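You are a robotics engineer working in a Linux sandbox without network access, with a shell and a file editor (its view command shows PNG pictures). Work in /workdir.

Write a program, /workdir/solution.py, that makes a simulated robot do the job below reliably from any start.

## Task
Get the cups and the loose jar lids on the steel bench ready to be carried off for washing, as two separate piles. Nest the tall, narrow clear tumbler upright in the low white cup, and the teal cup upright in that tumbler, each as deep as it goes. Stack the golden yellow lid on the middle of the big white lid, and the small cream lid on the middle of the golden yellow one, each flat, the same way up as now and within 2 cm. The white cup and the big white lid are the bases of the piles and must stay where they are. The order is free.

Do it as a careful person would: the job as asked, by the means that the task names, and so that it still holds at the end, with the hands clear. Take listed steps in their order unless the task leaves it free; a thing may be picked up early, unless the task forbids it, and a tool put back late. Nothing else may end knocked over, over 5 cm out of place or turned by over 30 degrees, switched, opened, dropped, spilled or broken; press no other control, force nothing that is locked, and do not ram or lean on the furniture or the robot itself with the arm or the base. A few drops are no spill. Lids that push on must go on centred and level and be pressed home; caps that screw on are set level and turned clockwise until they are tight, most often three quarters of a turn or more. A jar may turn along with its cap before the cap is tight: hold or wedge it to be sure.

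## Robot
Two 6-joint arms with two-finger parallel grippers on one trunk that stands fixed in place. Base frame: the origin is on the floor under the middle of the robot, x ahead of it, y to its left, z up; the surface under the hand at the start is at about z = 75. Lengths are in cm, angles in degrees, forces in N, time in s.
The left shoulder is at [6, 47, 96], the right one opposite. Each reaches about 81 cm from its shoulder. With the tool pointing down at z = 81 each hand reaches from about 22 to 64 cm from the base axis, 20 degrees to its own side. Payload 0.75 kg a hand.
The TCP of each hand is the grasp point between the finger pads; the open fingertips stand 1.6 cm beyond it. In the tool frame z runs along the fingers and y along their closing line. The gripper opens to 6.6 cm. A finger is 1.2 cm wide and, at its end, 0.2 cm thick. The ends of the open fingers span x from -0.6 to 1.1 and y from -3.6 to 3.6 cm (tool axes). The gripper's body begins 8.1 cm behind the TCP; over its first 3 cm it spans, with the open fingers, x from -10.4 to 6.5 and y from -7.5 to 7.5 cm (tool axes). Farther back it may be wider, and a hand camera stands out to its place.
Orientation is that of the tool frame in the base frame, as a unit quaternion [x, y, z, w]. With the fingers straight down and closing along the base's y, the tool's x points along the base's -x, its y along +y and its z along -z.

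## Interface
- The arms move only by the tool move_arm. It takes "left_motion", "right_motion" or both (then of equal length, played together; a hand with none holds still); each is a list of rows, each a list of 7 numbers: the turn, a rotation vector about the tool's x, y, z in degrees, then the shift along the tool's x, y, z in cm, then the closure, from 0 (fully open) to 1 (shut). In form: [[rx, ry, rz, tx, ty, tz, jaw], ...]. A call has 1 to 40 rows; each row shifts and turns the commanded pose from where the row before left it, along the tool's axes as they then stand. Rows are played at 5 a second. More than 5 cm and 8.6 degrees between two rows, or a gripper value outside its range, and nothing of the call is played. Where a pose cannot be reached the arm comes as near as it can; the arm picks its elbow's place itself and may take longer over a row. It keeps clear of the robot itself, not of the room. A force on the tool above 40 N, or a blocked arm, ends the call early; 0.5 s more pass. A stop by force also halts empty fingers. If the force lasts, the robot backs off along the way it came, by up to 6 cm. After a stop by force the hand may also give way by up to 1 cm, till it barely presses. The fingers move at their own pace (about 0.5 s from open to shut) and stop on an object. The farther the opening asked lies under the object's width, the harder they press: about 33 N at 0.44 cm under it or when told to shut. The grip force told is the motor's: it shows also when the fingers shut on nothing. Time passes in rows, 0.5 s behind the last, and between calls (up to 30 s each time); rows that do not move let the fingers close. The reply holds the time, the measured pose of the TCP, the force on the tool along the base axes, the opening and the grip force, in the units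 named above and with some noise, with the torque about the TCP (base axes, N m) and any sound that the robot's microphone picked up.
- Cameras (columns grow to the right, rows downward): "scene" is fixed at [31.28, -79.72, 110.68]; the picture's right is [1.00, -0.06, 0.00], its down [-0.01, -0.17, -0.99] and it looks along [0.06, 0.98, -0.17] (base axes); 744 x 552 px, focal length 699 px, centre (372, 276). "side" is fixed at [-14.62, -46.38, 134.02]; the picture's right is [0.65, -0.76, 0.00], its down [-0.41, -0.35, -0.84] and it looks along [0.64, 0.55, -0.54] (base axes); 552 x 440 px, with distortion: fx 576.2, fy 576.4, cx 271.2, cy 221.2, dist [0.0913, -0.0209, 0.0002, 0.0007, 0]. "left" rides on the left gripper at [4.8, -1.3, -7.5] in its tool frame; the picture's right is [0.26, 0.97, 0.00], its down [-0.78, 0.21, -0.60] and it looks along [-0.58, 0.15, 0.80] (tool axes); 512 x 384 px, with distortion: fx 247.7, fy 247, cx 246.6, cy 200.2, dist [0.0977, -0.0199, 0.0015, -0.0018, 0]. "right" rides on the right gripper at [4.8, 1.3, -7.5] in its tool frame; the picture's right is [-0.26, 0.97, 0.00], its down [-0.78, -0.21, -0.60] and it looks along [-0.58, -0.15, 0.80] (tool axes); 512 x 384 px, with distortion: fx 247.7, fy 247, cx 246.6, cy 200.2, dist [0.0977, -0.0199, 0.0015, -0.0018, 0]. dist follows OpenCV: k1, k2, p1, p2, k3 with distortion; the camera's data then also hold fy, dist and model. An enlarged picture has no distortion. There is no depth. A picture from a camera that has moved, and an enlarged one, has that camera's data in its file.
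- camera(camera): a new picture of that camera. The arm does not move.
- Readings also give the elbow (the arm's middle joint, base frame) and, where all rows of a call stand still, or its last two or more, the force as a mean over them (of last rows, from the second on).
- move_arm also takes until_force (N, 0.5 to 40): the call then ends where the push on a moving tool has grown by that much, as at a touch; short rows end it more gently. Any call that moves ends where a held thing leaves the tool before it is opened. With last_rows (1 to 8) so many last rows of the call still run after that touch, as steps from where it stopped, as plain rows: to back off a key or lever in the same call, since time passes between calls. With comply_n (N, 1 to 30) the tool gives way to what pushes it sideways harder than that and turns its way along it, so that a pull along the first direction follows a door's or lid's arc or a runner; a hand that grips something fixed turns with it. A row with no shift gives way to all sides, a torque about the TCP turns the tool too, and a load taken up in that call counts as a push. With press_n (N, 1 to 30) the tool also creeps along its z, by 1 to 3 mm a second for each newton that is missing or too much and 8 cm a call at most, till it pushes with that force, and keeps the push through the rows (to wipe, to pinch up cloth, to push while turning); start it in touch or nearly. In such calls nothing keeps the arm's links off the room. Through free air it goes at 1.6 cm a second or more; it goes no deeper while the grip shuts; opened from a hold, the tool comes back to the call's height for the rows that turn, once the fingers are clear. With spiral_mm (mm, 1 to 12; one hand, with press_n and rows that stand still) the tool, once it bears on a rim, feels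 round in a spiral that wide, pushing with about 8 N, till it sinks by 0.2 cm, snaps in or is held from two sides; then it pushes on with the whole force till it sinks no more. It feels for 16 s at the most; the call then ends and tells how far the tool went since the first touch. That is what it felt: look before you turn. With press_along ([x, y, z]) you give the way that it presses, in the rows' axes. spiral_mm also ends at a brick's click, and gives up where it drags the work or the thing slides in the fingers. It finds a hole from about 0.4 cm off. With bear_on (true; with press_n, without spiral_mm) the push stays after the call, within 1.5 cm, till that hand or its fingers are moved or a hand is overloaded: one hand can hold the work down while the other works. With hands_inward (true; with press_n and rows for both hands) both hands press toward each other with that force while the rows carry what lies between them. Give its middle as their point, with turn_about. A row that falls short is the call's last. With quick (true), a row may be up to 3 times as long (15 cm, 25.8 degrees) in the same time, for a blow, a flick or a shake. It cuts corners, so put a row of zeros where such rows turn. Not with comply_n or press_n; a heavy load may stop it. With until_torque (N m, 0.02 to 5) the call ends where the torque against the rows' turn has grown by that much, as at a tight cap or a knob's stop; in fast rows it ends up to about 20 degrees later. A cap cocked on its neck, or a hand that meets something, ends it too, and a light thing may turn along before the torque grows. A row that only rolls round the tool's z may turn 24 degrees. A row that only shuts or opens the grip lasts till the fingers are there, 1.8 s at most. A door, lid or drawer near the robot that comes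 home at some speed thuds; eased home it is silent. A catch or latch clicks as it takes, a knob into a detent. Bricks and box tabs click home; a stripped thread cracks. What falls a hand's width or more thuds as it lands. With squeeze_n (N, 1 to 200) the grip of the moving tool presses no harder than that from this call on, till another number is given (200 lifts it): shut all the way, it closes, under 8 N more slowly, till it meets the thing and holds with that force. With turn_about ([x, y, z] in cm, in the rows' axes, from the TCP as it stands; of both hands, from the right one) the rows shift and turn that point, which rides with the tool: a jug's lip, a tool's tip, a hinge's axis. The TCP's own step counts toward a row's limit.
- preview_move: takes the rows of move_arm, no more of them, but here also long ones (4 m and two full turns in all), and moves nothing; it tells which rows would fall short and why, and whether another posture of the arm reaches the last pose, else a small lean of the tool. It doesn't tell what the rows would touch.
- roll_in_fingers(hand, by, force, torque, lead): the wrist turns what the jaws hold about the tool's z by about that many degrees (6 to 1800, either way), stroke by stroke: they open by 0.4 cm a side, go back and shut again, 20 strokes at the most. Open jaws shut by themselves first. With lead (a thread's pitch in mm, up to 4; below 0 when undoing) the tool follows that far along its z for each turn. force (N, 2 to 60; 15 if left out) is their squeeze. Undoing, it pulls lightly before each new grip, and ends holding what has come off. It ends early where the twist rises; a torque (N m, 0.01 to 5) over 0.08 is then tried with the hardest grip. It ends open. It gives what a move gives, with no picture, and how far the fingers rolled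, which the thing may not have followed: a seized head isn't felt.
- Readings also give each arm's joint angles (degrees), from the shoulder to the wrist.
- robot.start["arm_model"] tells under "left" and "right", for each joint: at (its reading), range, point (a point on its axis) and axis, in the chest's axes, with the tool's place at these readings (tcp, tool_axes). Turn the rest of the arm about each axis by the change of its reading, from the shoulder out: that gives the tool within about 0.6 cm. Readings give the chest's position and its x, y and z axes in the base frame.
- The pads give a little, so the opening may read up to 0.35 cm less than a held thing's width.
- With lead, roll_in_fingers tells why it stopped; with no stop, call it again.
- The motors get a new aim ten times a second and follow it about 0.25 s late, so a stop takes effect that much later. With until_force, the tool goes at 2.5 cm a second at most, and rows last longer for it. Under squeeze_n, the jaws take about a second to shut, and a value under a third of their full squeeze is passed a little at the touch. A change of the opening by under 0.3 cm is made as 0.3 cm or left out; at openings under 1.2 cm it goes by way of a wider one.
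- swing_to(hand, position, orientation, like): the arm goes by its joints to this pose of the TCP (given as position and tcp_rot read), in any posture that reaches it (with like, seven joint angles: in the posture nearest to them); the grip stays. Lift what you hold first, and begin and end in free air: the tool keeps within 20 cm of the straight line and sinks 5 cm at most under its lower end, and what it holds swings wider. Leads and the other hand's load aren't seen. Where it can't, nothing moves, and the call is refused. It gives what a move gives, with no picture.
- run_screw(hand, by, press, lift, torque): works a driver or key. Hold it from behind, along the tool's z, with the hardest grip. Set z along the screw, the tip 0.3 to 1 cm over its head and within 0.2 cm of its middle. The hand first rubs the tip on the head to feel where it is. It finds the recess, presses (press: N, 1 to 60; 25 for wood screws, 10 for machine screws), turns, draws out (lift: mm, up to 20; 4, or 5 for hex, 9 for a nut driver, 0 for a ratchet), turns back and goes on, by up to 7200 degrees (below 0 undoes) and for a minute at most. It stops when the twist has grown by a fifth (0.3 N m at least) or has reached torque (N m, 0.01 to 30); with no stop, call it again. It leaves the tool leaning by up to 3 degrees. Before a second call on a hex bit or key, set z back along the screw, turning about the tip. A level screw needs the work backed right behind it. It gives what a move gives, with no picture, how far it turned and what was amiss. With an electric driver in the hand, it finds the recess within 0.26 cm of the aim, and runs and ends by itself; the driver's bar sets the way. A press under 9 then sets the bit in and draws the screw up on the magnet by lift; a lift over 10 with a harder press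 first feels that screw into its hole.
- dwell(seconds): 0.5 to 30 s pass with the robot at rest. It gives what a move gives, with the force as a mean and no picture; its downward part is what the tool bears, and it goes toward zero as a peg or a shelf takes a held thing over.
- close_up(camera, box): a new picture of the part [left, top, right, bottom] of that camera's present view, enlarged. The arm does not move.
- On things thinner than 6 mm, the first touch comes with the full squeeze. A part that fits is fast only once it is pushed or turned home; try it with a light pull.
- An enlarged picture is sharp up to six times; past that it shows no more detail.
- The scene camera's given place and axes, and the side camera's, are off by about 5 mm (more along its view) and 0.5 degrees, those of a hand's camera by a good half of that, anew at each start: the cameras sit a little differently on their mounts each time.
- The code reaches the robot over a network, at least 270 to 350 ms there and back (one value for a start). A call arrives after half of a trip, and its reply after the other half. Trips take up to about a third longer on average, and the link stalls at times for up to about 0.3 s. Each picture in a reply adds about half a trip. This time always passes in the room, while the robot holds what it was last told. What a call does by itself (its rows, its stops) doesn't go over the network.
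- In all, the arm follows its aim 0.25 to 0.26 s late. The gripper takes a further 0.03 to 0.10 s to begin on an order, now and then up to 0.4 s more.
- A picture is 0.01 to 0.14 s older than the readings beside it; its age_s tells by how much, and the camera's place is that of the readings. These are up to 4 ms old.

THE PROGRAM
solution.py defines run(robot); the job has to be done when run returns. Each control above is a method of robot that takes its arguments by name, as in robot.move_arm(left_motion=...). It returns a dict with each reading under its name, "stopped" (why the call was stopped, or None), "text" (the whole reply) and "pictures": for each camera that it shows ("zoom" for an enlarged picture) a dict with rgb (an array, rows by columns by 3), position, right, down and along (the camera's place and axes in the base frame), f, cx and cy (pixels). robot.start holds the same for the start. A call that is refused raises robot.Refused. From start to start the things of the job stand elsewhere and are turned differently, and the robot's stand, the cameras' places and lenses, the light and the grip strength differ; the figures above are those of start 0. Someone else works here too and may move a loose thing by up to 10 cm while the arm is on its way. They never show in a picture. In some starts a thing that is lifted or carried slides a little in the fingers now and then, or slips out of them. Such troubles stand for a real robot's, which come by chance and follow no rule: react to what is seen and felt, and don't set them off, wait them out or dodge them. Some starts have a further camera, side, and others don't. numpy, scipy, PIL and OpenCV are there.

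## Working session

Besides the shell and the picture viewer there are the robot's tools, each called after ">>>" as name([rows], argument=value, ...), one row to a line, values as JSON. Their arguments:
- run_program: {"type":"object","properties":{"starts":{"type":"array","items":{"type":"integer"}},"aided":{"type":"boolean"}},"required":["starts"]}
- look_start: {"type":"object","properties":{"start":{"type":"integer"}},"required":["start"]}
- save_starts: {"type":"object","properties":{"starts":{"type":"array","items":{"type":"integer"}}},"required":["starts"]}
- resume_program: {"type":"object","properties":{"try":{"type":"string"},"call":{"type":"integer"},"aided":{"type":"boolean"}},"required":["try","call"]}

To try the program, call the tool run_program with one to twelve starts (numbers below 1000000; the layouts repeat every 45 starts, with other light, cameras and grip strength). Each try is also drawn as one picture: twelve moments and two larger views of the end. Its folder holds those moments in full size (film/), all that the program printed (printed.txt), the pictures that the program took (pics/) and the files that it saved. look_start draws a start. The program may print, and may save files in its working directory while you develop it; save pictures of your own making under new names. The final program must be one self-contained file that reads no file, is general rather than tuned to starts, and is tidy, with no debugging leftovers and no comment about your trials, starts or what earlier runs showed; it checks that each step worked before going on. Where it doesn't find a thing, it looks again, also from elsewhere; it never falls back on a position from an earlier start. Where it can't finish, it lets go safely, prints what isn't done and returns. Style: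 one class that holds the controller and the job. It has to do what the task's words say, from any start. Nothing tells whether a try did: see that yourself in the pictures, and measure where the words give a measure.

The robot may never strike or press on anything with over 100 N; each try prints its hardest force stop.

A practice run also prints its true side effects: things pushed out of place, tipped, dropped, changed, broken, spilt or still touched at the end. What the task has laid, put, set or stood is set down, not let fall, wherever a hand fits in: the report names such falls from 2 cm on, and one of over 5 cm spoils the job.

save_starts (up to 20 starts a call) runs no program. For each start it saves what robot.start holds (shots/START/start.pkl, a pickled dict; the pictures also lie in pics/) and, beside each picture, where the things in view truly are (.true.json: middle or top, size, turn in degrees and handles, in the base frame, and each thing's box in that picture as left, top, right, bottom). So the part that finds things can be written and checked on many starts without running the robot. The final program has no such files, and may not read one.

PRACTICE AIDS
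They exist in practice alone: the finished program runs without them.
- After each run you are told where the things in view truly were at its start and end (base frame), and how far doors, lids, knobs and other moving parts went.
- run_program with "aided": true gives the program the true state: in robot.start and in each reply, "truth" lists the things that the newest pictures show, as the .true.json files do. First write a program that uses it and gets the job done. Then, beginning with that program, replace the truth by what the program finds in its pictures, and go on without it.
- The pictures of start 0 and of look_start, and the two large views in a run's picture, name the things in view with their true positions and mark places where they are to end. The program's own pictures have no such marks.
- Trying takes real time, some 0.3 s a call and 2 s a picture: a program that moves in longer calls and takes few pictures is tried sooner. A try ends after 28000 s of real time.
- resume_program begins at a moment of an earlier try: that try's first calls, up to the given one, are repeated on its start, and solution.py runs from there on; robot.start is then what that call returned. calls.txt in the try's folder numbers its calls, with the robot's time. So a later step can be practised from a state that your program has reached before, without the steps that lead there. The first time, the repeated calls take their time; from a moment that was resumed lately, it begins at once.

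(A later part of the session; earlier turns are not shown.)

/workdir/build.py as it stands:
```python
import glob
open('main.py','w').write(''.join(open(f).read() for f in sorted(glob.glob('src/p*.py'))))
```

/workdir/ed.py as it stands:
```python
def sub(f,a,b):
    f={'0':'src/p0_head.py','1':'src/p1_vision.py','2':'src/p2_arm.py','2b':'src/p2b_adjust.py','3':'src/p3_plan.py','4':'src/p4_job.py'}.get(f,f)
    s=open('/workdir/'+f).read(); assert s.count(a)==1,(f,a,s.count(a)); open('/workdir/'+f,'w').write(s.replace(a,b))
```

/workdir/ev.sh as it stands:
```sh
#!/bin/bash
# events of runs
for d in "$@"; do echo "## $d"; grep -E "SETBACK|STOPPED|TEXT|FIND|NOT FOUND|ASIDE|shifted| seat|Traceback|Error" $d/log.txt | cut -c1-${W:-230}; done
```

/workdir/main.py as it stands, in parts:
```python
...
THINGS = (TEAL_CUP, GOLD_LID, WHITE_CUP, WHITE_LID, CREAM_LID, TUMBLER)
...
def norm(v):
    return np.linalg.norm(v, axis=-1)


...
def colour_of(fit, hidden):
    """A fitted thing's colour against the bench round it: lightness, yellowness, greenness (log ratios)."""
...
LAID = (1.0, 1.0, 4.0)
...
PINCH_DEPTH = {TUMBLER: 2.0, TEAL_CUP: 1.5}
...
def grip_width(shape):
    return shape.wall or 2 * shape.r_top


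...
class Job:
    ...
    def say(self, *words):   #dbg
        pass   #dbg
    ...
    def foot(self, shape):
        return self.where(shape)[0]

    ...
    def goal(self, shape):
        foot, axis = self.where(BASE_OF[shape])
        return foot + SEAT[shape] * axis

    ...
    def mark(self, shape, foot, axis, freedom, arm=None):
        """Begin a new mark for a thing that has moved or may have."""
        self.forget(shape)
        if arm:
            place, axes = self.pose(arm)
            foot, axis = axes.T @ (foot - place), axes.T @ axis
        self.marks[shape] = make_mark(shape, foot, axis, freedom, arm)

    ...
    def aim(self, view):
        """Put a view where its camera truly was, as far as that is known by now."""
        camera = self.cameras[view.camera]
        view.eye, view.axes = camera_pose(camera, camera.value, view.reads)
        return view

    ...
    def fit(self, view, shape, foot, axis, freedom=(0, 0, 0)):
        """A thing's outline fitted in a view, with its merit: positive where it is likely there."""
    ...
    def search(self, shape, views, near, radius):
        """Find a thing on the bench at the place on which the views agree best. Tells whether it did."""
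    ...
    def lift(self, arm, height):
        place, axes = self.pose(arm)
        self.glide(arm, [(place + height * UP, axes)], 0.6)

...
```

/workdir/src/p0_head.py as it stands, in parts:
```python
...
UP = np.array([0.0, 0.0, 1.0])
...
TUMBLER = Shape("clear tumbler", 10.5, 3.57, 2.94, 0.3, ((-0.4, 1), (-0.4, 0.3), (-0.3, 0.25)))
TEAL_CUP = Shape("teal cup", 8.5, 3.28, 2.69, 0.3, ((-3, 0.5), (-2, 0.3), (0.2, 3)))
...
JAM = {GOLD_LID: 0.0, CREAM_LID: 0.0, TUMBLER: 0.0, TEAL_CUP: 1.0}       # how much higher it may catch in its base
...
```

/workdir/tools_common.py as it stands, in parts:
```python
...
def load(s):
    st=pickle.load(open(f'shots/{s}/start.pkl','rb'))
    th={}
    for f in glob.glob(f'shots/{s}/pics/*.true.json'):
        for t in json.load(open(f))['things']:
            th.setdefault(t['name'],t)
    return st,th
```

```bash
cd /workdir && W=200 ./ev.sh runs/010*; grep -n -B12 -A40 STOPPED runs/010_start14/log.txt | grep -v "follow white\|follow cream\|follow gold\|hypothesis\|there {}" | cut -c1-250
```

```text
## runs/010_start10
146   250  seat 1.01
155   263  seat -0.06
## runs/010_start11
130   222 SETBACK the teal cup is not seen where it should be
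141   230 FIND teal cup [ 61.36 -16.79  75.  ] {'name': 'rinsing cup', 'centre': [60.4, -17.6, 79.3], 'size': [6.6, 6.3, 8.5], 'yaw': 57.0, 'tilt': 0, 'foot_top_z': [75.0, 83.5]}
170   277  seat -0.12
## runs/010_start12
157   268  seat 0.98
166   281  seat -0.02
## runs/010_start13
 53   111   shifted white lid [-0.27 -0.43] False
150   269  seat 1.15
159   283  seat -0.06
## runs/010_start14
135   251 STOPPED t: 250.7 | left_position: [28.55, 27.35, 107.11] | left_tcp_rot: [0.511, 0.753, -0.235, 0.341] | left_contact_force: [0.1, 0.3, 0.1] | left_wrist_torque: [-0.05, -0.01, -0.05] | left
135   251 SETBACK a move was stopped: stopped in row 8 (right hand): the held thing left the tool; the commanded pose is now the measured one
147   258 FIND teal cup [49.23  3.09 75.  ] {'name': 'rinsing cup', 'centre': [49.5, 2.8, 79.3], 'size': [6.6, 6.3, 8.5], 'yaw': -97.0, 'tilt': 0, 'foot_top_z': [75.0, 83.5]}
158   287 SETBACK the teal cup is not seen where it should be
169   297 FIND teal cup [42.49 -2.47 75.  ] {'name': 'rinsing cup', 'centre': [42.7, -2.7, 79.3], 'size': [6.6, 6.3, 8.5], 'yaw': -96.0, 'tilt': 0, 'foot_top_z': [75.0, 83.5]}
199   356  seat -0.10
## runs/010_start16
131   228 SETBACK the teal cup is not seen where it should be
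142   237 FIND teal cup [ 64.03 -12.67  75.  ] {'name': 'rinsing cup', 'centre': [64.3, -12.8, 79.3], 'size': [6.6, 6.3, 8.5], 'yaw': 88.0, 'tilt': 0, 'foot_top_z': [75.0, 83.5]}
178   292  seat -0.05
## runs/010_start17
152   263  seat -0.09
## runs/010_start9
103   189   shifted cream lid [ 0.33 -0.56] False
103   189 SETBACK the clear tumbler is not seen where it should be
114   198 FIND clear tumbler [ 64.57 -15.84  75.  ] {'name': 'tooth glass', 'centre': [64.2, -15.8, 80.3], 'size': [7.2, 6.8, 10.5], 'yaw': -93.0, 'tilt': 0, 'foot_top_z': [75.0, 85.5]}
176   296  seat -0.04
213-128   240   drive right 8 [-0.03 -0.04  0.19] [0.06 0.03 0.17] [-12.5, -13.8, -1.5] 6.60
214-129   242  grip right 1.00 0.42 33.10 [-10.3, -10.6, -0.7]
215-130   244   drive right 7 [-0.04 -0.06 -0.16] [0.07 0.04 0.12] [15.6, 15.2, -1.2] 0.42
219-134   244   follow clear tumbler scene:0.74/0.72 side:0.74/0.68
220-134   244   follow teal cup scene:0.76/0.46 right:0.74/0.56 left:0.90/0.35 side:0.81/0.56
221-134   244  == look teal cu err[-0.26  0.29 -0.07] tilt 2.3/3 z76.8 yaw -111.0 rel36 -10 w0.42 grip[ 5.3  -3.16  6.45]
223-134   244 PUT teal cup 3.00 0.12
224:135   251 STOPPED t: 250.7 | left_position: [28.55, 27.35, 107.11] | left_tcp_rot: [0.511, 0.753, -0.235, 0.341] | left_contact_force: [0.1, 0.3, 0.1] | left_wrist_torque: [-0.05, -0.01, -0.05] | left_width: 6.57 | left_finger_force: 0.1 | left_j
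225-135   251 SETBACK a move was stopped: stopped in row 8 (right hand): the held thing left the tool; the commanded pose is now the measured one
226-136   252  grip right 0.74 1.71 0.10 [0.8, 2.8, 1.7]
227-137   255   drive right 8 [ 0.04  0.17 -0.14] [0.08 0.06 0.17] [3.9, 5.0, 0.7] 1.71
228-138   257   drive right 7 [ 0.2  -0.01 -0.11] [0.07 0.01 0.21] [4.8, 4.0, 0.8] 6.57
232-143   258   follow clear tumbler scene:0.72/0.72 left:0.67/0.69 side:0.79/0.78
233-143   258   follow teal cup scene:0.30/1.00! left:0.28/0.98! side:0.24/1.00!
234-143   258  == look white c err[-0.14  0.12  0.  ] tilt 0.1/0 z75.0 yaw 8.0 | white l err[-0.3   0.09  0.03] tilt 0.1/0 z75.0 yaw 90.0 | golden  err[-0.36  0.11  0.06] tilt 0.7/0 z76.3 yaw 62.0 | cream l err[-0.25  0.19  0.04] tilt 0.3/0 z77.6 yaw
235-143   258   there {'teal cup': False}
237-147   258 FIND teal cup [49.23  3.09 75.  ] {'name': 'rinsing cup', 'centre': [49.5, 2.8, 79.3], 'size': [6.6, 6.3, 8.5], 'yaw': -97.0, 'tilt': 0, 'foot_top_z': [75.0, 83.5]}
238-147   258 TAKE teal cup left 3.00 -45.44 14.97 [2.04 2.98 8.3 ]
239-147   258  travel right [ 28.   -32.01 107.  ] 6.00
240-148   275   drive right 31 [-0.1  -0.02 -0.05] [0. 0. 0.] [-2.9, 0.7, -3.4] 6.57
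241-148   275  travel left [46.08  2.04 92.37] 5.93
242-149   281   drive left 27 [0.11 0.   0.07] [ 0.03 -0.06  0.01] [6.4, -7.0, 1.9] 6.57
246-153   281   follow clear tumbler scene:0.73/0.72 side:0.77/0.78
247-153   281   follow teal cup scene:0.73/1.00 right:0.75/0.87 left:0.89/1.00 side:0.81/1.00
248-153   281  == look teal cu err[-0.28  0.27 -0.05] tilt 0.0/0 z75.0 yaw -97.0
250-154   287   drive left 8 [-0.01 -0.03  0.02] [-0.   -0.07 -0.01] [-6.1, 6.1, -3.1] 6.57
254-158   287   follow clear tumbler scene:0.70/0.63 side:0.77/0.78
255-158   287   follow teal cup scene:0.26/1.00! right:0.08/0.40! left:0.21/0.90! side:0.19/0.95!
256-158   287  == look teal cu err[ 6.52  5.77 -0.05] tilt 0.0/0 z75.0 yaw -96.0
257-158   287   there {'teal cup': False}
258-158   287 SETBACK the teal cup is not seen where it should be
259-159   293   drive left 8 [ 0.03 -0.02  0.22] [-0.   -0.06 -0.01] [-11.9, 13.2, -5.3] 6.57
260-160   296   drive left 7 [ 0.07  0.04 -0.26] [-0.01 -0.05 -0.08] [-4.8, 6.9, -5.5] 6.57
264-165   297   follow clear tumbler scene:0.72/0.72 right:0.43/0.73! side:0.77/0.78
```

```bash
cd /workdir && ls runs/010_start14 runs/010_start14/film | tr '\n' ' '; sed -n 130,140p runs/010_start14/calls.txt | cut -c1-400; cat runs/010_start14/printed.txt; grep STOPPED runs/010_start14/log.txt | cut -c200-700
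```

```text
runs/010_start14: calls.txt film film.png log.txt look00.jpg look01.jpg look02.jpg look03.jpg look04.jpg look05.jpg look06.jpg look07.jpg look08.jpg look09.jpg look10.jpg look11.jpg look12.jpg look13.jpg look14.jpg look15.jpg look16.jpg look17.jpg look18.jpg look19.jpg look20.jpg look21.jpg look22.jpg look23.jpg look24.jpg look25.jpg look26.jpg look27.jpg look28.jpg look29.jpg pics printed.txt solution.py stats.pkl survey.pkl  runs/010_start14/film: 00_0s.png 01_17s.png 02_75s.png 03_91s.png 04_109s.png 05_134s.png 06_171s.png 07_203s.png 08_242s.png 09_281s.png 10_339s.png 11_380s.png 130 244.3 s move_arm
131 244.7 s close_up
132 245.3 s close_up
133 245.9 s close_up
134 246.5 s close_up
135 250.7 s move_arm
136 252.2 s move_arm
137 254.7 s move_arm
138 257.0 s move_arm
139 258.1 s swing_to
140 258.5 s close_up
Setback: a move was stopped: stopped in row 8 (right hand): the held thing left the tool; the commanded pose is now the measured one.
Setback: the teal cup is not seen where it should be.
t_width: 6.57 | left_finger_force: 0.1 | left_joint angles: [18.2, -33.8, 0.0, 131.5, 44.7, 55.7, -67.4] | left_elbow: [-5.2, 50.71, 124.2] | right_position: [46.83, -0.0, 91.97] | right_tcp_rot: [-0.281, 0.9, 0.13, 0.306] | right_contact_fo
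```

View /workdir/runs/010_start14/film.png

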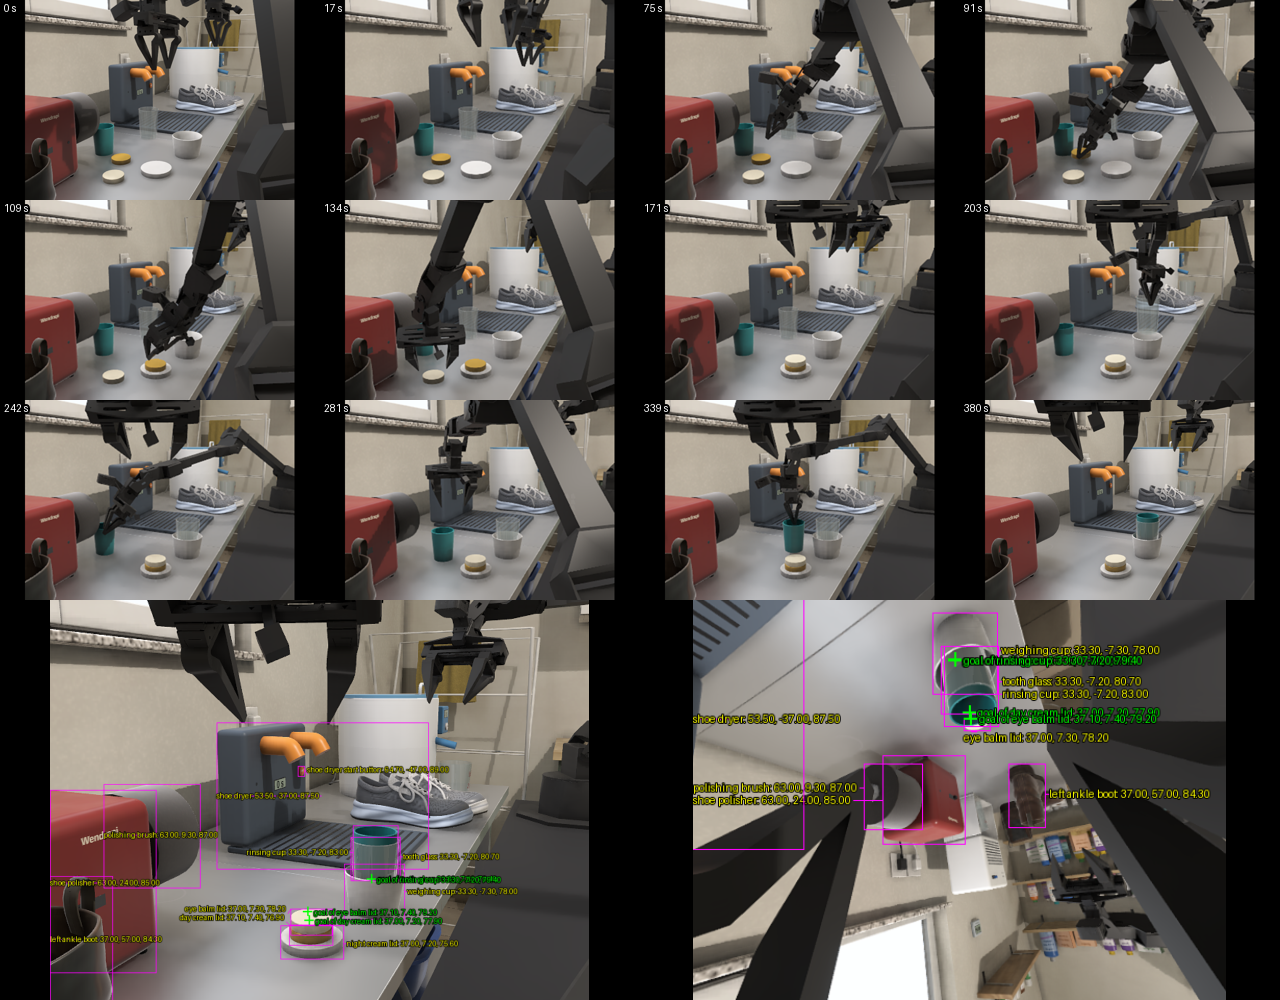

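```bash
cd /workdir && cat > t_stats.py <<'E'
import glob,re,sys,pickle,numpy as np
from main import THINGS
np.set_printoptions(precision=2,suppress=True,linewidth=200)
runs=[d for p in sys.argv[1:] for d in sorted(glob.glob(f'runs/{p}*'))]
for d in runs:
    last=None
    for l in open(d+'/log.txt'):
        if 'TAKE' in l or ' seat' in l: last=None
        m=re.search(r'== look (.{7}) err\[([^\]]*)\] tilt (\S+) z(\S+) .*? w(\S+) grip\[([^\]]*)\]',l)
        if m:
            g=np.array(m[6].split(),float)
            if last is not None and np.linalg.norm(g-last)>0.3: print('slide',d[5:],m[1],last,g-last,'w',m[5],'tilt',m[3],'err',m[2])
            last=g
S=[s for d in runs for s in pickle.load(open(d+'/stats.pkl','rb'))]
for sh in THINGS:
    for tel in (0,1):
        C=np.array([s[4] for s in S if s[0]==sh.name and s[2]>0.6 and s[5]==tel and s[3]>0.5])
        if len(C):
            lo,hi=np.array(sh.colour).T; bad=((C<lo)|(C>hi))[:,tel:].any(1).mean()
            print(f'{sh.name[:9]:9s}',tel,len(C),'p1',np.percentile(C,1,0),'p50',np.percentile(C,50,0),'p99',np.percentile(C,99,0),'bad %.3f'%bad)
# weakest merit sums for things in focus
W=[]
for d in runs:
    L=open(d+'/log.txt').read().split('\n'); fol={}
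    for l in L:
        m=re.search(r'follow (\w+ \w+) ?(.*)',l)
        if m: fol[m[1][:7]]=(sum(float(b)*((0.25 if c else float(a))-0.42) for a,b,c in re.findall(r':([\d.-]+)/([\d.]+)(!?)',m[2])),l)
        if '== look' in l:
            names=re.findall(r'(.{7}) err\[([^\]]*)\]',l)
            if len(names)<=2:
                for n,e in names:
                    if n in fol and np.abs(np.array(e.split(),float)).max()<1.5: W.append((fol[n][0],d[5:],fol[n][1][:110]))
for w in sorted(W)[:8]: print('%.2f'%w[0],*w[1:])
E
python3 t_stats.py 010
```

```text
slide 010_start10 cream l [0.42 0.06 1.84] [-0.08  0.01  0.47] w 5.11 tilt 2.3/3 err -0.18 -0.15  0.03
slide 010_start12 clear t [ 0.72  3.03 10.04] [ 0.38 -0.16  0.02] w 0.35 tilt 2.5/2 err 0.24 0.21 0.03
slide 010_start14 teal cu [0.43 2.57 8.64] [ 0.07 -0.03  0.7 ] w 0.18 tilt 0.7/0 err -0.26  0.07 -0.04
slide 010_start16 teal cu [3.99 3.24 7.21] [-0.44 -0.54  0.77] w 0.21 tilt 6.0/6 err -0.34 -0.07 -0.  
slide 010_start9 teal cu [0.31 2.55 8.79] [-0.05 -0.13  0.44] w 0.4 tilt 1.0/1 err  0.27 -0.12 -0.05
teal cup  0 351 p1 [-1.56 -0.71  0.33] p50 [-0.5  -0.33  0.6 ] p99 [ 0.15 -0.18  1.34] bad 0.000
teal cup  1 134 p1 [-1.23 -0.84  0.28] p50 [-0.6  -0.5   0.97] p99 [ 0.01 -0.15  1.3 ] bad 0.007
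golden li 0 81 p1 [-0.74  0.2  -0.23] p50 [-0.16  0.76 -0.18] p99 [0.22 0.86 0.  ] bad 0.025
golden li 1 95 p1 [-0.72  0.21 -0.22] p50 [-0.28  0.79 -0.19] p99 [ 0.12  0.84 -0.08] bad 0.042
white cup 0 179 p1 [-0.43 -0.02 -0.02] p50 [ 0.07  0.02 -0.  ] p99 [0.36 0.04 0.02] bad 0.050
white lid 0 43 p1 [-0.78 -0.05 -0.02] p50 [0.33 0.   0.  ] p99 [0.48 0.04 0.03] bad 0.116
cream lid 0 139 p1 [-0.24 -0.04 -0.06] p50 [ 0.37  0.1  -0.02] p99 [0.83 0.15 0.07] bad 0.036
cream lid 1 290 p1 [-0.04 -0.09 -0.04] p50 [ 0.42  0.08 -0.01] p99 [0.7  0.13 0.1 ] bad 0.003
clear tum 0 229 p1 [-0.18 -0.06 -0.03] p50 [ 0.02 -0.01  0.02] p99 [1.35 0.09 0.1 ] bad 0.048
clear tum 1 132 p1 [-0.19 -0.13  0.  ] p50 [ 0.04 -0.02  0.03] p99 [0.69 0.04 0.08] bad 0.000
0.44 010_start9 169   286   follow clear tumbler scene:0.68/0.64 right:0.41/0.50! left:0.74/0.51 side:0.78/0.53
0.45 010_start11  44    95   follow white lid scene:0.69/0.80 right:0.49/0.76! left:0.64/0.77 side:0.62/0.95
0.46 010_start11  71   131   follow cream lid scene:0.80/0.50! right:0.69/0.77 left:0.84/0.46 side:0.73/0.45
0.46 010_start16 165   276   follow clear tumbler scene:0.73/0.59 left:0.74/0.55 side:0.61/0.54
0.48 010_start16 171   282   follow clear tumbler scene:0.78/0.51 left:0.77/0.50 side:0.65/0.52
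0.50 010_start12 149   256   follow clear tumbler scene:0.75/0.57 left:0.75/0.53 side:0.68/0.53
0.52 010_start17 121   216   follow clear tumbler scene:0.77/0.72 right:0.45/0.96! left:0.83/0.66 side:0.70/0.56
0.52 010_start13  77   152   follow golden lid scene:0.72/0.78 right:0.57/0.76 left:0.36/0.50! side:0.76/0.76
```

```bash
cd /workdir && python3 - <<'E'
from ed import sub
sub('0','((-0.4, 1), (-0.4, 0.3), (-0.3, 0.25))','((-0.4, 2), (-0.4, 0.3), (-0.3, 0.25))')
sub('3','PINCH_DEPTH = {TUMBLER: 2.0, TEAL_CUP: 1.5}','PINCH = {TUMBLER: 3.0, TEAL_CUP: 2.2}   # how far the fingers reach over the rim')
sub('3','''        depth = PINCH_DEPTH[shape]
        tip = ((shape.height - depth) * UP + side[:, None] * (shape.r_top - 0.3) * level[..., 1]
               - 0.6 * depth * np.tan(slope) * level[..., 0])''','''        tip = ((shape.height - PINCH[shape] * np.cos(slope)) * UP + side[:, None] * (shape.r_top - 0.3) * level[..., 1]
               - 0.6 * PINCH[shape] * np.sin(slope) * level[..., 0])''')
sub('3','abs(arm.width - grip_width(shape)) < 0.6','abs(arm.width - grip_width(shape)) < 0.7')
sub('4','1.5 + PINCH_DEPTH.get(shape, shape.height)','1.3 + PINCH.get(shape, shape.height)')
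sub('4','''    def fit(self, view, shape, foot, axis, freedom=(0, 0, 0)):
        """A thing's outline fitted in a view, with its merit: positive where it is likely there."""''','''    def fit(self, view, shape, foot, axis, freedom=(0, 0, 0), judged=(0, 1, 2)):
        """A thing's outline fitted in a view, with its merit: positive where it is likely there.

        `judged` names the parts of its colour that have to be right.
        """''')
sub('4','''            return None

        # Lightness tells nothing of a thing over another, and no colour tells of a thing under another.
        levels = [self.foot(s)[2] - foot[2] for s in self.marks
                  if s != shape and norm((self.foot(s) - foot)[:2]) < 2]
        telling = 3 if any(level > 0.2 for level in levels) else 1 if any(level < -0.2 for level in levels) else 0
        colour, (low, high) = colour_of(fit, hidden), np.array(shape.colour).T
        right_colour = ((low <= colour) & (colour <= high))[telling:].all()
        fit.colour, fit.telling = colour, telling   #dbg
''','''            return None
        colour = colour_of(fit, hidden)
        right_colour = all(shape.colour[i][0] <= colour[i] <= shape.colour[i][1] for i in judged)
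        fit.colour, fit.telling = colour, 3 - len(judged)   #dbg
''')
sub('4','''        fits = [fit for view in views if (fit := self.fit(self.aim(view), shape, foot, axis, freedom))]
''','''        covered = any(norm((self.foot(s) - foot)[:2]) < 3 and self.foot(s)[2] > foot[2] for s in self.marks)
        judged = () if covered else (1, 2)
        fits = [fit for view in views if (fit := self.fit(self.aim(view), shape, foot, axis, freedom, judged))]
''')
sub('4','''            before = self.foot(shape)
            self.mark(shape, before - 0.5 * JAM[shape] * UP, UP, LAID)
''','''            self.mark(shape, self.goal(shape) + JAM[shape] / 2 * UP, UP, LAID)
''')
sub('4','''            self.lift(arm, min(0.0, self.foot(shape)[2] - before[2]))
''','')
sub('4','''            self.say("STOPPED", reply["text"][:400].replace("\\n", " | "))''','''            self.say("STOPPED", [(s.name, self.foot(s)) for s in self.marks if self.marks[s].arm], reply.get("sound"), reply["text"].split("\\n")[-1][:150])''')
E
python3 build.py && python3 -c "import main"
```

```text
(no output)
```

>>> run_program(starts=[18,19,20,21,22,23,24,25,26,27,28,29], aided=true)

```text
start 18: the program ran to its end; ended at 282 s after 159 calls; force stops 0; side effects: none; picture: runs/011_start18/film.png
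truly, at the start (base frame, cm): tooth glass middle [56.9, -20.4, 80.3], turned -47.0 degrees; weighing cup middle [36.7, -12.1, 78.0], turned 169.0 degrees; rinsing cup middle [43.4, -22.9, 79.3], turned -7.0 degrees; day cream lid middle [44.0, 0.0, 75.6], turned 90.0 degrees; night cream lid middle [32.0, 2.0, 75.6], turned 90.0 degrees; eye balm lid middle [40.0, 10.0, 75.6], turned 90.0 degrees; shoe polisher switch middle [48.5, 23.0, 85.0], slid to 0.0 (shut 0.0, open 2.2); polishing brush middle [58.0, 4.3, 87.0], turned to -0.0 degrees (shut 0.0, open 360.0); shoe dryer middle [48.5, -42.0, 87.5], turned -90.0 degrees; shoe polisher middle [58.0, 19.0, 85.0], turned -90.0 degrees
truly, at the end (base frame, cm): tooth glass middle [36.7, -12.3, 80.7], turned -50.0 degrees; weighing cup middle [36.7, -12.1, 78.0], turned 169.0 degrees; rinsing cup middle [36.7, -12.3, 83.0], turned -10.0 degrees; day cream lid middle [32.1, 2.0, 76.9], turned 90.0 degrees; night cream lid middle [32.0, 2.0, 75.6], turned 90.0 degrees; eye balm lid middle [32.0, 2.0, 78.2], turned 90.0 degrees; shoe polisher switch middle [48.5, 23.0, 85.0], slid to 0.0 (shut 0.0, open 2.2); left ankle boot middle [32.0, 52.0, 84.3], turned 90.0 degrees; shoe polisher middle [58.0, 19.0, 85.0], turned -90.0 degrees; dehumidifier switch middle [51.5, 55.0, 108.0], slid to 0.0 (shut 0.0, open 2.0); shoe dryer middle [48.5, -42.0, 87.5], turned -90.0 degrees; polishing brush middle [58.0, 4.3, 87.0], turned to -0.0 degrees (shut 0.0, open 360.0)
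truly, parts that move: shoe polisher switch slides from 0 (shut) to 22 (open) mm: 0 at the start, 0 to 0 on the way, 0 at the end; polishing brush turns from 0 (shut) to 360 (open) degrees: -0 at the start, -0 to -0 on the way, -0 at the end; dehumidifier switch slides from 0 (shut) to 20 (open) mm: 0 at the start, 0 to 0 on the way, 0 at the end

start 19: the program ran to its end; ended at 303 s after 160 calls; force stops 0; side effects: none; picture: runs/011_start19/film.png
truly, at the start (base frame, cm): tooth glass middle [59.1, -22.6, 80.3], turned 8.0 degrees; weighing cup middle [45.2, -13.1, 78.0], turned -112.0 degrees; rinsing cup middle [57.9, -5.5, 79.3], turned 136.0 degrees; day cream lid middle [49.0, 0.0, 75.6], turned 90.0 degrees; night cream lid middle [37.0, 2.0, 75.6], turned 90.0 degrees; eye balm lid middle [45.0, 10.0, 75.6], turned 90.0 degrees; shoe polisher switch middle [53.5, 23.0, 85.0], slid to 0.0 (shut 0.0, open 2.2); polishing brush middle [63.0, 4.3, 87.0], turned to -0.0 degrees (shut 0.0, open 360.0); right trainer middle [41.0, -81.9, 81.0], turned -180.0 degrees; left trainer middle [43.0, -70.0, 81.0], turned 180.0 degrees; shoe polisher middle [63.0, 19.0, 85.0], turned -90.0 degrees; spin dryer lid middle [59.8, -105.0, 105.7], turned to -0.0 degrees (shut 0.0, open 95.0); catch jug middle [38.5, -105.0, 80.5], turned -90.0 degrees
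truly, at the end (base frame, cm): tooth glass middle [45.2, -13.1, 80.7], turned 6.0 degrees; weighing cup middle [45.2, -13.1, 78.0], turned -112.0 degrees; rinsing cup middle [45.2, -13.1, 83.0], turned 152.0 degrees; day cream lid middle [37.1, 1.9, 76.9], turned 90.0 degrees; night cream lid middle [37.0, 2.0, 75.6], turned 90.0 degrees; eye balm lid middle [37.1, 2.0, 78.2], turned 74.0 degrees; shoe polisher switch middle [53.5, 23.0, 85.0], slid to 0.0 (shut 0.0, open 2.2); left ankle boot middle [37.0, 52.0, 84.3], turned 90.0 degrees; shoe polisher middle [63.0, 19.0, 85.0], turned -90.0 degrees; shoe dryer middle [53.5, -42.0, 87.5], turned -90.0 degrees; shoe dryer start button middle [64.7, -52.0, 89.0], slid to -0.0 (shut 0.0, open 0.3); polishing brush middle [63.0, 4.3, 87.0], turned to -0.0 degrees (shut 0.0, open 360.0)
truly, parts that move: shoe polisher switch slides from 0 (shut) to 22 (open) mm: 0 at the start, 0 to 0 on the way, 0 at the end; polishing brush turns from 0 (shut) to 360 (open) degrees: -0 at the start, -0 to -0 on the way, -0 at the end; spin dryer lid turns from 0 (shut) to 95 (open) degrees: -0 at the start, -0 to -0 on the way, -0 at the end; shoe dryer start button slides from 0 (shut) to 3 (open) mm: -0 at the start, -0 to -0 on the way, -0 at the end

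start 20: the program ran to its end; ended at 323 s after 181 calls; force stops 0; side effects: none; picture: runs/011_start20/film.png
truly, at the start (base frame, cm): tooth glass middle [54.6, -16.1, 80.3], turned 103.0 degrees; weighing cup middle [32.1, -15.4, 78.0], turned -96.0 degrees; rinsing cup middle [51.9, -4.4, 79.3], turned -133.0 degrees; day cream lid middle [49.0, 5.0, 75.6], turned 90.0 degrees; night cream lid middle [37.0, 7.0, 75.6], turned 90.0 degrees; eye balm lid middle [45.0, 15.0, 75.6], turned 90.0 degrees; right trainer middle [41.0, -76.9, 81.0], turned -180.0 degrees; left trainer middle [43.0, -65.0, 81.0], turned 180.0 degrees; shoe polisher switch middle [53.5, 28.0, 85.0], slid to 0.0 (shut 0.0, open 2.2); polishing brush middle [63.0, 9.3, 87.0], turned to -0.0 degrees (shut 0.0, open 360.0); catch jug middle [38.5, -100.0, 80.5], turned -90.0 degrees; shoe polisher middle [63.0, 24.0, 85.0], turned -90.0 degrees; spin dryer lid middle [59.8, -100.0, 105.7], turned to -0.0 degrees (shut 0.0, open 95.0); spin dryer middle [56.9, -100.0, 90.0], turned -90.0 degrees; shoe dryer start button middle [64.7, -47.0, 89.0], slid to -0.0 (shut 0.0, open 0.3)
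truly, at the end (base frame, cm): tooth glass middle [32.0, -15.6, 80.7], turned 50.0 degrees; weighing cup middle [32.0, -15.6, 78.0], turned -97.0 degrees; rinsing cup middle [32.0, -15.6, 84.2], turned 175.0 degrees; day cream lid middle [37.2, 6.9, 76.9], turned 90.0 degrees; night cream lid middle [37.0, 7.0, 75.6], turned 90.0 degrees; eye balm lid middle [37.2, 6.7, 78.2], turned 75.0 degrees; shoe polisher switch middle [53.5, 28.0, 85.0], slid to 0.0 (shut 0.0, open 2.2); left ankle boot middle [37.0, 57.0, 84.3], turned 90.0 degrees; shoe polisher middle [63.0, 24.0, 85.0], turned -90.0 degrees; shoe dryer middle [53.5, -37.0, 87.5], turned -90.0 degrees; shoe dryer start button middle [64.7, -47.0, 89.0], slid to -0.0 (shut 0.0, open 0.3); polishing brush middle [63.0, 9.3, 87.0], turned to -0.0 degrees (shut 0.0, open 360.0); left trainer middle [43.0, -65.0, 81.0], turned 180.0 degrees
truly, parts that move: shoe polisher switch slides from 0 (shut) to 22 (open) mm: 0 at the start, 0 to 0 on the way, 0 at the end; polishing brush turns from 0 (shut) to 360 (open) degrees: -0 at the start, -0 to -0 on the way, -0 at the end; spin dryer lid turns from 0 (shut) to 95 (open) degrees: -0 at the start, -0 to -0 on the way, -0 at the end; shoe dryer start button slides from 0 (shut) to 3 (open) mm: -0 at the start, -0 to -0 on the way, -0 at the end

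start 21: the program ran to its end; ended at 306 s after 161 calls; force stops 0; side effects: none; picture: runs/011_start21/film.png
truly, at the start (base frame, cm): tooth glass middle [49.6, -26.4, 80.3], turned 120.0 degrees; weighing cup middle [25.1, -20.4, 78.0], turned 22.0 degrees; rinsing cup middle [60.1, -9.5, 79.3], turned -151.0 degrees; day cream lid middle [44.0, -5.0, 75.6], turned 90.0 degrees; night cream lid middle [32.0, -3.0, 75.6], turned 90.0 degrees; eye balm lid middle [40.0, 5.0, 75.6], turned 90.0 degrees; shoe polisher switch middle [48.5, 18.0, 85.0], slid to 0.0 (shut 0.0, open 2.2); polishing brush middle [58.0, -0.7, 87.0], turned to -0.0 degrees (shut 0.0, open 360.0); shoe polisher middle [58.0, 14.0, 85.0], turned -90.0 degrees; shoe dryer middle [48.5, -47.0, 87.5], turned -90.0 degrees
truly, at the end (base frame, cm): tooth glass middle [25.3, -20.5, 80.7], turned 115.0 degrees; weighing cup middle [25.1, -20.4, 78.0], turned 22.0 degrees; rinsing cup middle [25.3, -20.5, 83.0], turned -178.0 degrees; day cream lid middle [32.0, -3.1, 76.9], turned 90.0 degrees; night cream lid middle [32.1, -3.4, 75.6], turned 90.0 degrees; eye balm lid middle [32.0, -3.2, 78.2], turned 90.0 degrees; shoe polisher switch middle [48.5, 18.0, 85.0], slid to 0.0 (shut 0.0, open 2.2); shoe polisher middle [58.0, 14.0, 85.0], turned -90.0 degrees; left ankle boot middle [32.0, 47.0, 84.3], turned 90.0 degrees; dehumidifier switch middle [51.5, 50.0, 108.0], slid to 0.0 (shut 0.0, open 2.0); shoe dryer middle [48.5, -47.0, 87.5], turned -90.0 degrees; polishing brush middle [58.0, -0.7, 87.0], turned to -0.0 degrees (shut 0.0, open 360.0)
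truly, parts that move: shoe polisher switch slides from 0 (shut) to 22 (open) mm: 0 at the start, 0 to 0 on the way, 0 at the end; polishing brush turns from 0 (shut) to 360 (open) degrees: -0 at the start, -0 to -0 on the way, -0 at the end; dehumidifier switch slides from 0 (shut) to 20 (open) mm: 0 at the start, 0 to 0 on the way, 0 at the end

start 22: the program ran to its end; ended at 345 s after 194 calls; force stops 0; side effects: none; picture: runs/011_start22/film.png
truly, at the start (base frame, cm): tooth glass middle [43.7, -22.4, 80.3], turned 176.0 degrees; weighing cup middle [43.8, -11.0, 78.0], turned 166.0 degrees; rinsing cup middle [58.0, -15.6, 79.3], turned 102.0 degrees; day cream lid middle [49.0, 0.0, 75.6], turned 90.0 degrees; night cream lid middle [37.0, 2.0, 75.6], turned 90.0 degrees; eye balm lid middle [45.0, 10.0, 75.6], turned 90.0 degrees; shoe polisher switch middle [53.5, 23.0, 85.0], slid to 0.0 (shut 0.0, open 2.2); polishing brush middle [63.0, 4.3, 87.0], turned to -0.0 degrees (shut 0.0, open 360.0); shoe dryer middle [53.5, -42.0, 87.5], turned -90.0 degrees; shoe polisher middle [63.0, 19.0, 85.0], turned -90.0 degrees
truly, at the end (base frame, cm): tooth glass middle [43.9, -11.3, 80.7], turned -173.0 degrees; weighing cup middle [43.8, -11.0, 78.0], turned 165.0 degrees; rinsing cup middle [43.9, -11.3, 83.0], turned 118.0 degrees; day cream lid middle [37.0, 1.9, 76.9], turned 91.0 degrees; night cream lid middle [37.0, 2.0, 75.6], turned 90.0 degrees; eye balm lid middle [37.1, 1.9, 78.2], turned 75.0 degrees; shoe polisher switch middle [53.5, 23.0, 85.0], slid to 0.0 (shut 0.0, open 2.2); left ankle boot middle [37.0, 52.0, 84.3], turned 90.0 degrees; shoe polisher middle [63.0, 19.0, 85.0], turned -90.0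 degrees; shoe dryer middle [53.5, -42.0, 87.5], turned -90.0 degrees; shoe dryer start button middle [64.7, -52.0, 89.0], slid to -0.0 (shut 0.0, open 0.3)
truly, parts that move: shoe polisher switch slides from 0 (shut) to 22 (open) mm: 0 at the start, 0 to 0 on the way, 0 at the end; polishing brush turns from 0 (shut) to 360 (open) degrees: -0 at the start, -0 to -0 on the way, -0 at the end; shoe dryer start button slides from 0 (shut) to 3 (open) mm: -0 at the start, -0 to -0 on the way, -0 at the end
Setback: the clear tumbler is not seen where it should be.

start 23: the program ran to its end; ended at 303 s after 167 calls; force stops 0; side effects: none; picture: runs/011_start23/film.png
truly, at the start (base frame, cm): tooth glass middle [53.9, -16.8, 80.3], turned -24.0 degrees; weighing cup middle [32.5, -8.8, 78.0], turned -99.0 degrees; rinsing cup middle [52.5, -2.5, 79.3], turned -88.0 degrees; day cream lid middle [49.0, 5.0, 75.6], turned 90.0 degrees; night cream lid middle [37.0, 7.0, 75.6], turned 90.0 degrees; eye balm lid middle [45.0, 15.0, 75.6], turned 90.0 degrees; shoe polisher switch middle [53.5, 28.0, 85.0], slid to 0.0 (shut 0.0, open 2.2); polishing brush middle [63.0, 9.3, 87.0], turned to -0.0 degrees (shut 0.0, open 360.0); shoe polisher middle [63.0, 24.0, 85.0], turned -90.0 degrees
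truly, at the end (base frame, cm): tooth glass middle [32.6, -8.9, 80.7], turned -25.0 degrees; weighing cup middle [32.5, -8.8, 78.0], turned -98.0 degrees; rinsing cup middle [32.6, -8.9, 83.0], turned -98.0 degrees; day cream lid middle [37.0, 7.0, 76.9], turned 104.0 degrees; night cream lid middle [37.0, 7.0, 75.6], turned 90.0 degrees; eye balm lid middle [37.0, 7.1, 78.2], turned 75.0 degrees; shoe polisher switch middle [53.5, 28.0, 85.0], slid to 0.0 (shut 0.0, open 2.2); left ankle boot middle [37.0, 57.0, 84.3], turned 90.0 degrees; shoe polisher middle [63.0, 24.0, 85.0], turned -90.0 degrees; shoe dryer middle [53.5, -37.0, 87.5], turned -90.0 degrees; shoe dryer start button middle [64.7, -47.0, 89.0], slid to -0.0 (shut 0.0, open 0.3); polishing brush middle [63.0, 9.3, 87.0], turned to -0.0 degrees (shut 0.0, open 360.0)
truly, parts that move: shoe polisher switch slides from 0 (shut) to 22 (open) mm: 0 at the start, 0 to 0 on the way, 0 at the end; polishing brush turns from 0 (shut) to 360 (open) degrees: -0 at the start, -0 to -0 on the way, -0 at the end; shoe dryer start button slides from 0 (shut) to 3 (open) mm: -0 at the start, -0 to -0 on the way, -0 at the end

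start 24: the program ran to its end; ended at 291 s after 161 calls; force stops 0; side effects: none; picture: runs/011_start24/film.png
truly, at the start (base frame, cm): tooth glass middle [49.1, -20.6, 80.3], turned 123.0 degrees; weighing cup middle [30.9, -9.8, 78.0], turned -8.0 degrees; rinsing cup middle [43.3, -8.7, 79.3], turned 71.0 degrees; day cream lid middle [44.0, 0.0, 75.6], turned 90.0 degrees; night cream lid middle [32.0, 2.0, 75.6], turned 90.0 degrees; eye balm lid middle [40.0, 10.0, 75.6], turned 90.0 degrees; shoe polisher switch middle [48.5, 23.0, 85.0], slid to 0.0 (shut 0.0, open 2.2); polishing brush middle [58.0, 4.3, 87.0], turned to -0.0 degrees (shut 0.0, open 360.0); shoe polisher middle [58.0, 19.0, 85.0], turned -90.0 degrees
truly, at the end (base frame, cm): tooth glass middle [30.9, -9.8, 80.7], turned 114.0 degrees; weighing cup middle [30.9, -9.8, 78.0], turned -8.0 degrees; rinsing cup middle [30.9, -9.8, 83.0], turned 82.0 degrees; day cream lid middle [32.1, 2.1, 76.9], turned 90.0 degrees; night cream lid middle [32.0, 2.0, 75.6], turned 90.0 degrees; eye balm lid middle [32.2, 2.2, 78.2], turned 90.0 degrees; shoe polisher switch middle [48.5, 23.0, 85.0], slid to 0.0 (shut 0.0, open 2.2); left ankle boot middle [32.0, 52.0, 84.3], turned 90.0 degrees; shoe polisher middle [58.0, 19.0, 85.0], turned -90.0 degrees; shoe dryer middle [48.5, -42.0, 87.5], turned -90.0 degrees; shoe dryer start button middle [59.7, -52.0, 89.0], slid to -0.0 (shut 0.0, open 0.3); polishing brush middle [58.0, 4.3, 87.0], turned to -0.0 degrees (shut 0.0, open 360.0)
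truly, parts that move: shoe polisher switch slides from 0 (shut) to 22 (open) mm: 0 at the start, 0 to 0 on the way, 0 at the end; polishing brush turns from 0 (shut) to 360 (open) degrees: -0 at the start, -0 to -0 on the way, -0 at the end; shoe dryer start button slides from 0 (shut) to 3 (open) mm: -0 at the start, -0 to -0 on the way, -0 at the end

start 25: the program ran to its end; ended at 288 s after 160 calls; force stops 0; side effects: none; picture: runs/011_start25/film.png
truly, at the start (base frame, cm): tooth glass middle [48.7, -19.8, 80.3], turned -98.0 degrees; weighing cup middle [34.9, -18.3, 78.0], turned 158.0 degrees; rinsing cup middle [53.6, -5.7, 79.3], turned -94.0 degrees; day cream lid middle [44.0, 0.0, 75.6], turned 90.0 degrees; night cream lid middle [32.0, 2.0, 75.6], turned 90.0 degrees; eye balm lid middle [40.0, 10.0, 75.6], turned 90.0 degrees; shoe polisher switch middle [48.5, 23.0, 85.0], slid to 0.0 (shut 0.0, open 2.2); polishing brush middle [58.0, 4.3, 87.0], turned to -0.0 degrees (shut 0.0, open 360.0); shoe dryer middle [48.5, -42.0, 87.5], turned -90.0 degrees; shoe polisher middle [58.0, 19.0, 85.0], turned -90.0 degrees; shoe dryer start button middle [59.7, -52.0, 89.0], slid to -0.0 (shut 0.0, open 0.3)
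truly, at the end (base frame, cm): tooth glass middle [35.0, -18.2, 80.7], turned -76.0 degrees; weighing cup middle [34.9, -18.3, 78.0], turned 158.0 degrees; rinsing cup middle [35.0, -18.2, 83.0], turned -109.0 degrees; day cream lid middle [31.8, 2.6, 76.9], turned 89.0 degrees; night cream lid middle [31.9, 2.5, 75.6], turned 90.0 degrees; eye balm lid middle [31.8, 2.7, 78.2], turned 90.0 degrees; shoe polisher switch middle [48.5, 23.0, 85.0], slid to 0.0 (shut 0.0, open 2.2); shoe polisher middle [58.0, 19.0, 85.0], turned -90.0 degrees; left ankle boot middle [32.0, 52.0, 84.3], turned 90.0 degrees; shoe dryer middle [48.5, -42.0, 87.5], turned -90.0 degrees; polishing brush middle [58.0, 4.3, 87.0], turned to -0.0 degrees (shut 0.0, open 360.0)
truly, parts that move: shoe polisher switch slides from 0 (shut) to 22 (open) mm: 0 at the start, 0 to 0 on the way, 0 at the end; polishing brush turns from 0 (shut) to 360 (open) degrees: -0 at the start, -0 to -0 on the way, -0 at the end; shoe dryer start button slides from 0 (shut) to 3 (open) mm: -0 at the start, -0 to -0 on the way, -0 at the end

start 26: the program ran to its end; ended at 283 s after 163 calls; force stops 0; side effects: none; picture: runs/011_start26/film.png
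truly, at the start (base frame, cm): tooth glass middle [45.5, -14.6, 80.3], turned 99.0 degrees; weighing cup middle [33.5, -17.9, 78.0], turned 99.0 degrees; rinsing cup middle [55.5, -19.9, 79.3], turned -46.0 degrees; day cream lid middle [44.0, 0.0, 75.6], turned 90.0 degrees; night cream lid middle [32.0, 2.0, 75.6], turned 90.0 degrees; eye balm lid middle [40.0, 10.0, 75.6], turned 90.0 degrees; shoe polisher switch middle [48.5, 23.0, 85.0], slid to 0.0 (shut 0.0, open 2.2); polishing brush middle [58.0, 4.3, 87.0], turned to -0.0 degrees (shut 0.0, open 360.0); shoe dryer middle [48.5, -42.0, 87.5], turned -90.0 degrees; shoe polisher middle [58.0, 19.0, 85.0], turned -90.0 degrees; shoe dryer start button middle [59.7, -52.0, 89.0], slid to -0.0 (shut 0.0, open 0.3)
truly, at the end (base frame, cm): tooth glass middle [33.6, -17.9, 80.7], turned 97.0 degrees; weighing cup middle [33.5, -17.9, 78.0], turned 100.0 degrees; rinsing cup middle [33.5, -17.9, 83.0], turned -48.0 degrees; day cream lid middle [32.1, 1.7, 76.9], turned 91.0 degrees; night cream lid middle [32.1, 1.7, 75.6], turned 90.0 degrees; eye balm lid middle [32.0, 1.6, 78.2], turned 90.0 degrees; shoe polisher switch middle [48.5, 23.0, 85.0], slid to 0.0 (shut 0.0, open 2.2); shoe polisher middle [58.0, 19.0, 85.0], turned -90.0 degrees; shoe dryer middle [48.5, -42.0, 87.5], turned -90.0 degrees; left ankle boot middle [32.0, 52.0, 84.3], turned 90.0 degrees; polishing brush middle [58.0, 4.3, 87.0], turned to -0.0 degrees (shut 0.0, open 360.0); shoe dryer start button middle [59.7, -52.0, 89.0], slid to -0.0 (shut 0.0, open 0.3)
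truly, parts that move: shoe polisher switch slides from 0 (shut) to 22 (open) mm: 0 at the start, 0 to 0 on the way, 0 at the end; polishing brush turns from 0 (shut) to 360 (open) degrees: -0 at the start, -0 to -0 on the way, -0 at the end; shoe dryer start button slides from 0 (shut) to 3 (open) mm: -0 at the start, -0 to -0 on the way, -0 at the end

start 27: the program ran to its end; ended at 330 s after 188 calls; force stops 0; side effects: none; picture: runs/011_start27/film.png
truly, at the start (base frame, cm): tooth glass middle [47.0, -21.4, 80.3], turned 135.0 degrees; weighing cup middle [31.9, -11.7, 78.0], turned -148.0 degrees; rinsing cup middle [45.9, -10.9, 79.3], turned -31.0 degrees; day cream lid middle [49.0, 0.0, 75.6], turned 90.0 degrees; night cream lid middle [37.0, 2.0, 75.6], turned 90.0 degrees; eye balm lid middle [45.0, 10.0, 75.6], turned 90.0 degrees; shoe polisher switch middle [53.5, 23.0, 85.0], slid to 0.0 (shut 0.0, open 2.2); polishing brush middle [63.0, 4.3, 87.0], turned to -0.0 degrees (shut 0.0, open 360.0); shoe polisher middle [63.0, 19.0, 85.0], turned -90.0 degrees; shoe dryer middle [53.5, -42.0, 87.5], turned -90.0 degrees
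truly, at the end (base frame, cm): tooth glass middle [31.9, -11.7, 80.7], turned 143.0 degrees; weighing cup middle [31.9, -11.7, 78.0], turned -148.0 degrees; rinsing cup middle [32.0, -11.7, 83.0], turned -33.0 degrees; day cream lid middle [36.9, 2.0, 76.9], turned 90.0 degrees; night cream lid middle [37.0, 2.0, 75.6], turned 90.0 degrees; eye balm lid middle [36.8, 2.0, 78.2], turned 90.0 degrees; shoe polisher switch middle [53.5, 23.0, 85.0], slid to 0.0 (shut 0.0, open 2.2); left ankle boot middle [37.0, 52.0, 84.3], turned 90.0 degrees; shoe polisher middle [63.0, 19.0, 85.0], turned -90.0 degrees; shoe dryer middle [53.5, -42.0, 87.5], turned -90.0 degrees
truly, parts that move: shoe polisher switch slides from 0 (shut) to 22 (open) mm: 0 at the start, 0 to 0 on the way, 0 at the end; polishing brush turns from 0 (shut) to 360 (open) degrees: -0 at the start, -0 to -0 on the way, -0 at the end; shoe dryer start button slides from 0 (shut) to 3 (open) mm: -0 at the start, -0 to -0 on the way, -0 at the end
Setback: the clear tumbler is not seen where it should be.

start 28: the program did not end by itself; ended at 231 s after 144 calls; force stops 0; side effects: tooth glass is still touched; picture: runs/011_start28/film.png
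truly, at the start (base frame, cm): tooth glass middle [52.8, -21.7, 80.3], turned 76.0 degrees; weighing cup middle [30.8, -8.0, 78.0], turned -175.0 degrees; rinsing cup middle [63.9, -6.1, 79.3], turned 118.0 degrees; day cream lid middle [49.0, 0.0, 75.6], turned 90.0 degrees; night cream lid middle [37.0, 2.0, 75.6], turned 90.0 degrees; eye balm lid middle [45.0, 10.0, 75.6], turned 90.0 degrees; right trainer middle [41.0, -81.9, 81.0], turned -180.0 degrees; left trainer middle [43.0, -70.0, 81.0], turned 180.0 degrees; shoe polisher switch middle [53.5, 23.0, 85.0], slid to 0.0 (shut 0.0, open 2.2); polishing brush middle [63.0, 4.3, 87.0], turned to -0.0 degrees (shut 0.0, open 360.0); catch jug middle [38.5, -105.0, 80.5], turned -90.0 degrees; shoe polisher middle [63.0, 19.0, 85.0], turned -90.0 degrees; spin dryer lid middle [59.8, -105.0, 105.7], turned to -0.0 degrees (shut 0.0, open 95.0)
truly, at the end (base frame, cm): tooth glass middle [30.8, -8.2, 87.9], turned 68.0 degrees; weighing cup middle [30.8, -8.0, 78.0], turned -175.0 degrees; rinsing cup middle [63.9, -6.1, 79.3], turned 118.0 degrees; day cream lid middle [37.1, 2.0, 76.9], turned 0.0 degrees; night cream lid middle [37.0, 2.0, 75.6], turned 90.0 degrees; eye balm lid middle [36.9, 2.1, 78.2], turned 90.0 degrees; polishing brush middle [63.0, 4.3, 87.0], turned to -0.0 degrees (shut 0.0, open 360.0); shoe polisher middle [63.0, 19.0, 85.0], turned -90.0 degrees
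truly, parts that move: shoe polisher switch slides from 0 (shut) to 22 (open) mm: 0 at the start, 0 to 0 on the way, 0 at the end; polishing brush turns from 0 (shut) to 360 (open) degrees: -0 at the start, -0 to -0 on the way, -0 at the end; spin dryer lid turns from 0 (shut) to 95 (open) degrees: -0 at the start, -0 to -0 on the way, -0 at the end; shoe dryer start button slides from 0 (shut) to 3 (open) mm: -0 at the start, -0 to -0 on the way, -0 at the end

start 29: the program ran to its end; ended at 289 s after 167 calls; force stops 0; side effects: none; picture: runs/011_start29/film.png
truly, at the start (base frame, cm): tooth glass middle [40.3, -22.2, 80.3], turned 160.0 degrees; weighing cup middle [45.6, -11.3, 78.0], turned -78.0 degrees; rinsing cup middle [58.3, -10.7, 79.3], turned -131.0 degrees; day cream lid middle [49.0, 0.0, 75.6], turned 90.0 degrees; night cream lid middle [37.0, 2.0, 75.6], turned 90.0 degrees; eye balm lid middle [45.0, 10.0, 75.6], turned 90.0 degrees; shoe polisher switch middle [53.5, 23.0, 85.0], slid to 0.0 (shut 0.0, open 2.2); polishing brush middle [63.0, 4.3, 87.0], turned to -0.0 degrees (shut 0.0, open 360.0); shoe polisher middle [63.0, 19.0, 85.0], turned -90.0 degrees
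truly, at the end (base frame, cm): tooth glass middle [45.7, -11.0, 80.7], turned 163.0 degrees; weighing cup middle [45.6, -11.3, 78.0], turned -78.0 degrees; rinsing cup middle [45.7, -11.0, 83.1], turned -130.0 degrees; day cream lid middle [37.1, 1.9, 76.9], turned 89.0 degrees; night cream lid middle [37.0, 2.0, 75.6], turned 90.0 degrees; eye balm lid middle [37.0, 2.1, 78.2], turned 90.0 degrees; shoe polisher switch middle [53.5, 23.0, 85.0], slid to 0.0 (shut 0.0, open 2.2); left ankle boot middle [37.0, 52.0, 84.3], turned 90.0 degrees; shoe polisher middle [63.0, 19.0, 85.0], turned -90.0 degrees; shoe dryer middle [53.5, -42.0, 87.5], turned -90.0 degrees; shoe dryer start button middle [64.7, -52.0, 89.0], slid to -0.0 (shut 0.0, open 0.3)
truly, parts that move: shoe polisher switch slides from 0 (shut) to 22 (open) mm: 0 at the start, 0 to 0 on the way, 0 at the end; polishing brush turns from 0 (shut) to 360 (open) degrees: -0 at the start, -0 to -0 on the way, -0 at the end; shoe dryer start button slides from 0 (shut) to 3 (open) mm: -0 at the start, -0 to -0 on the way, -0 at the end
```

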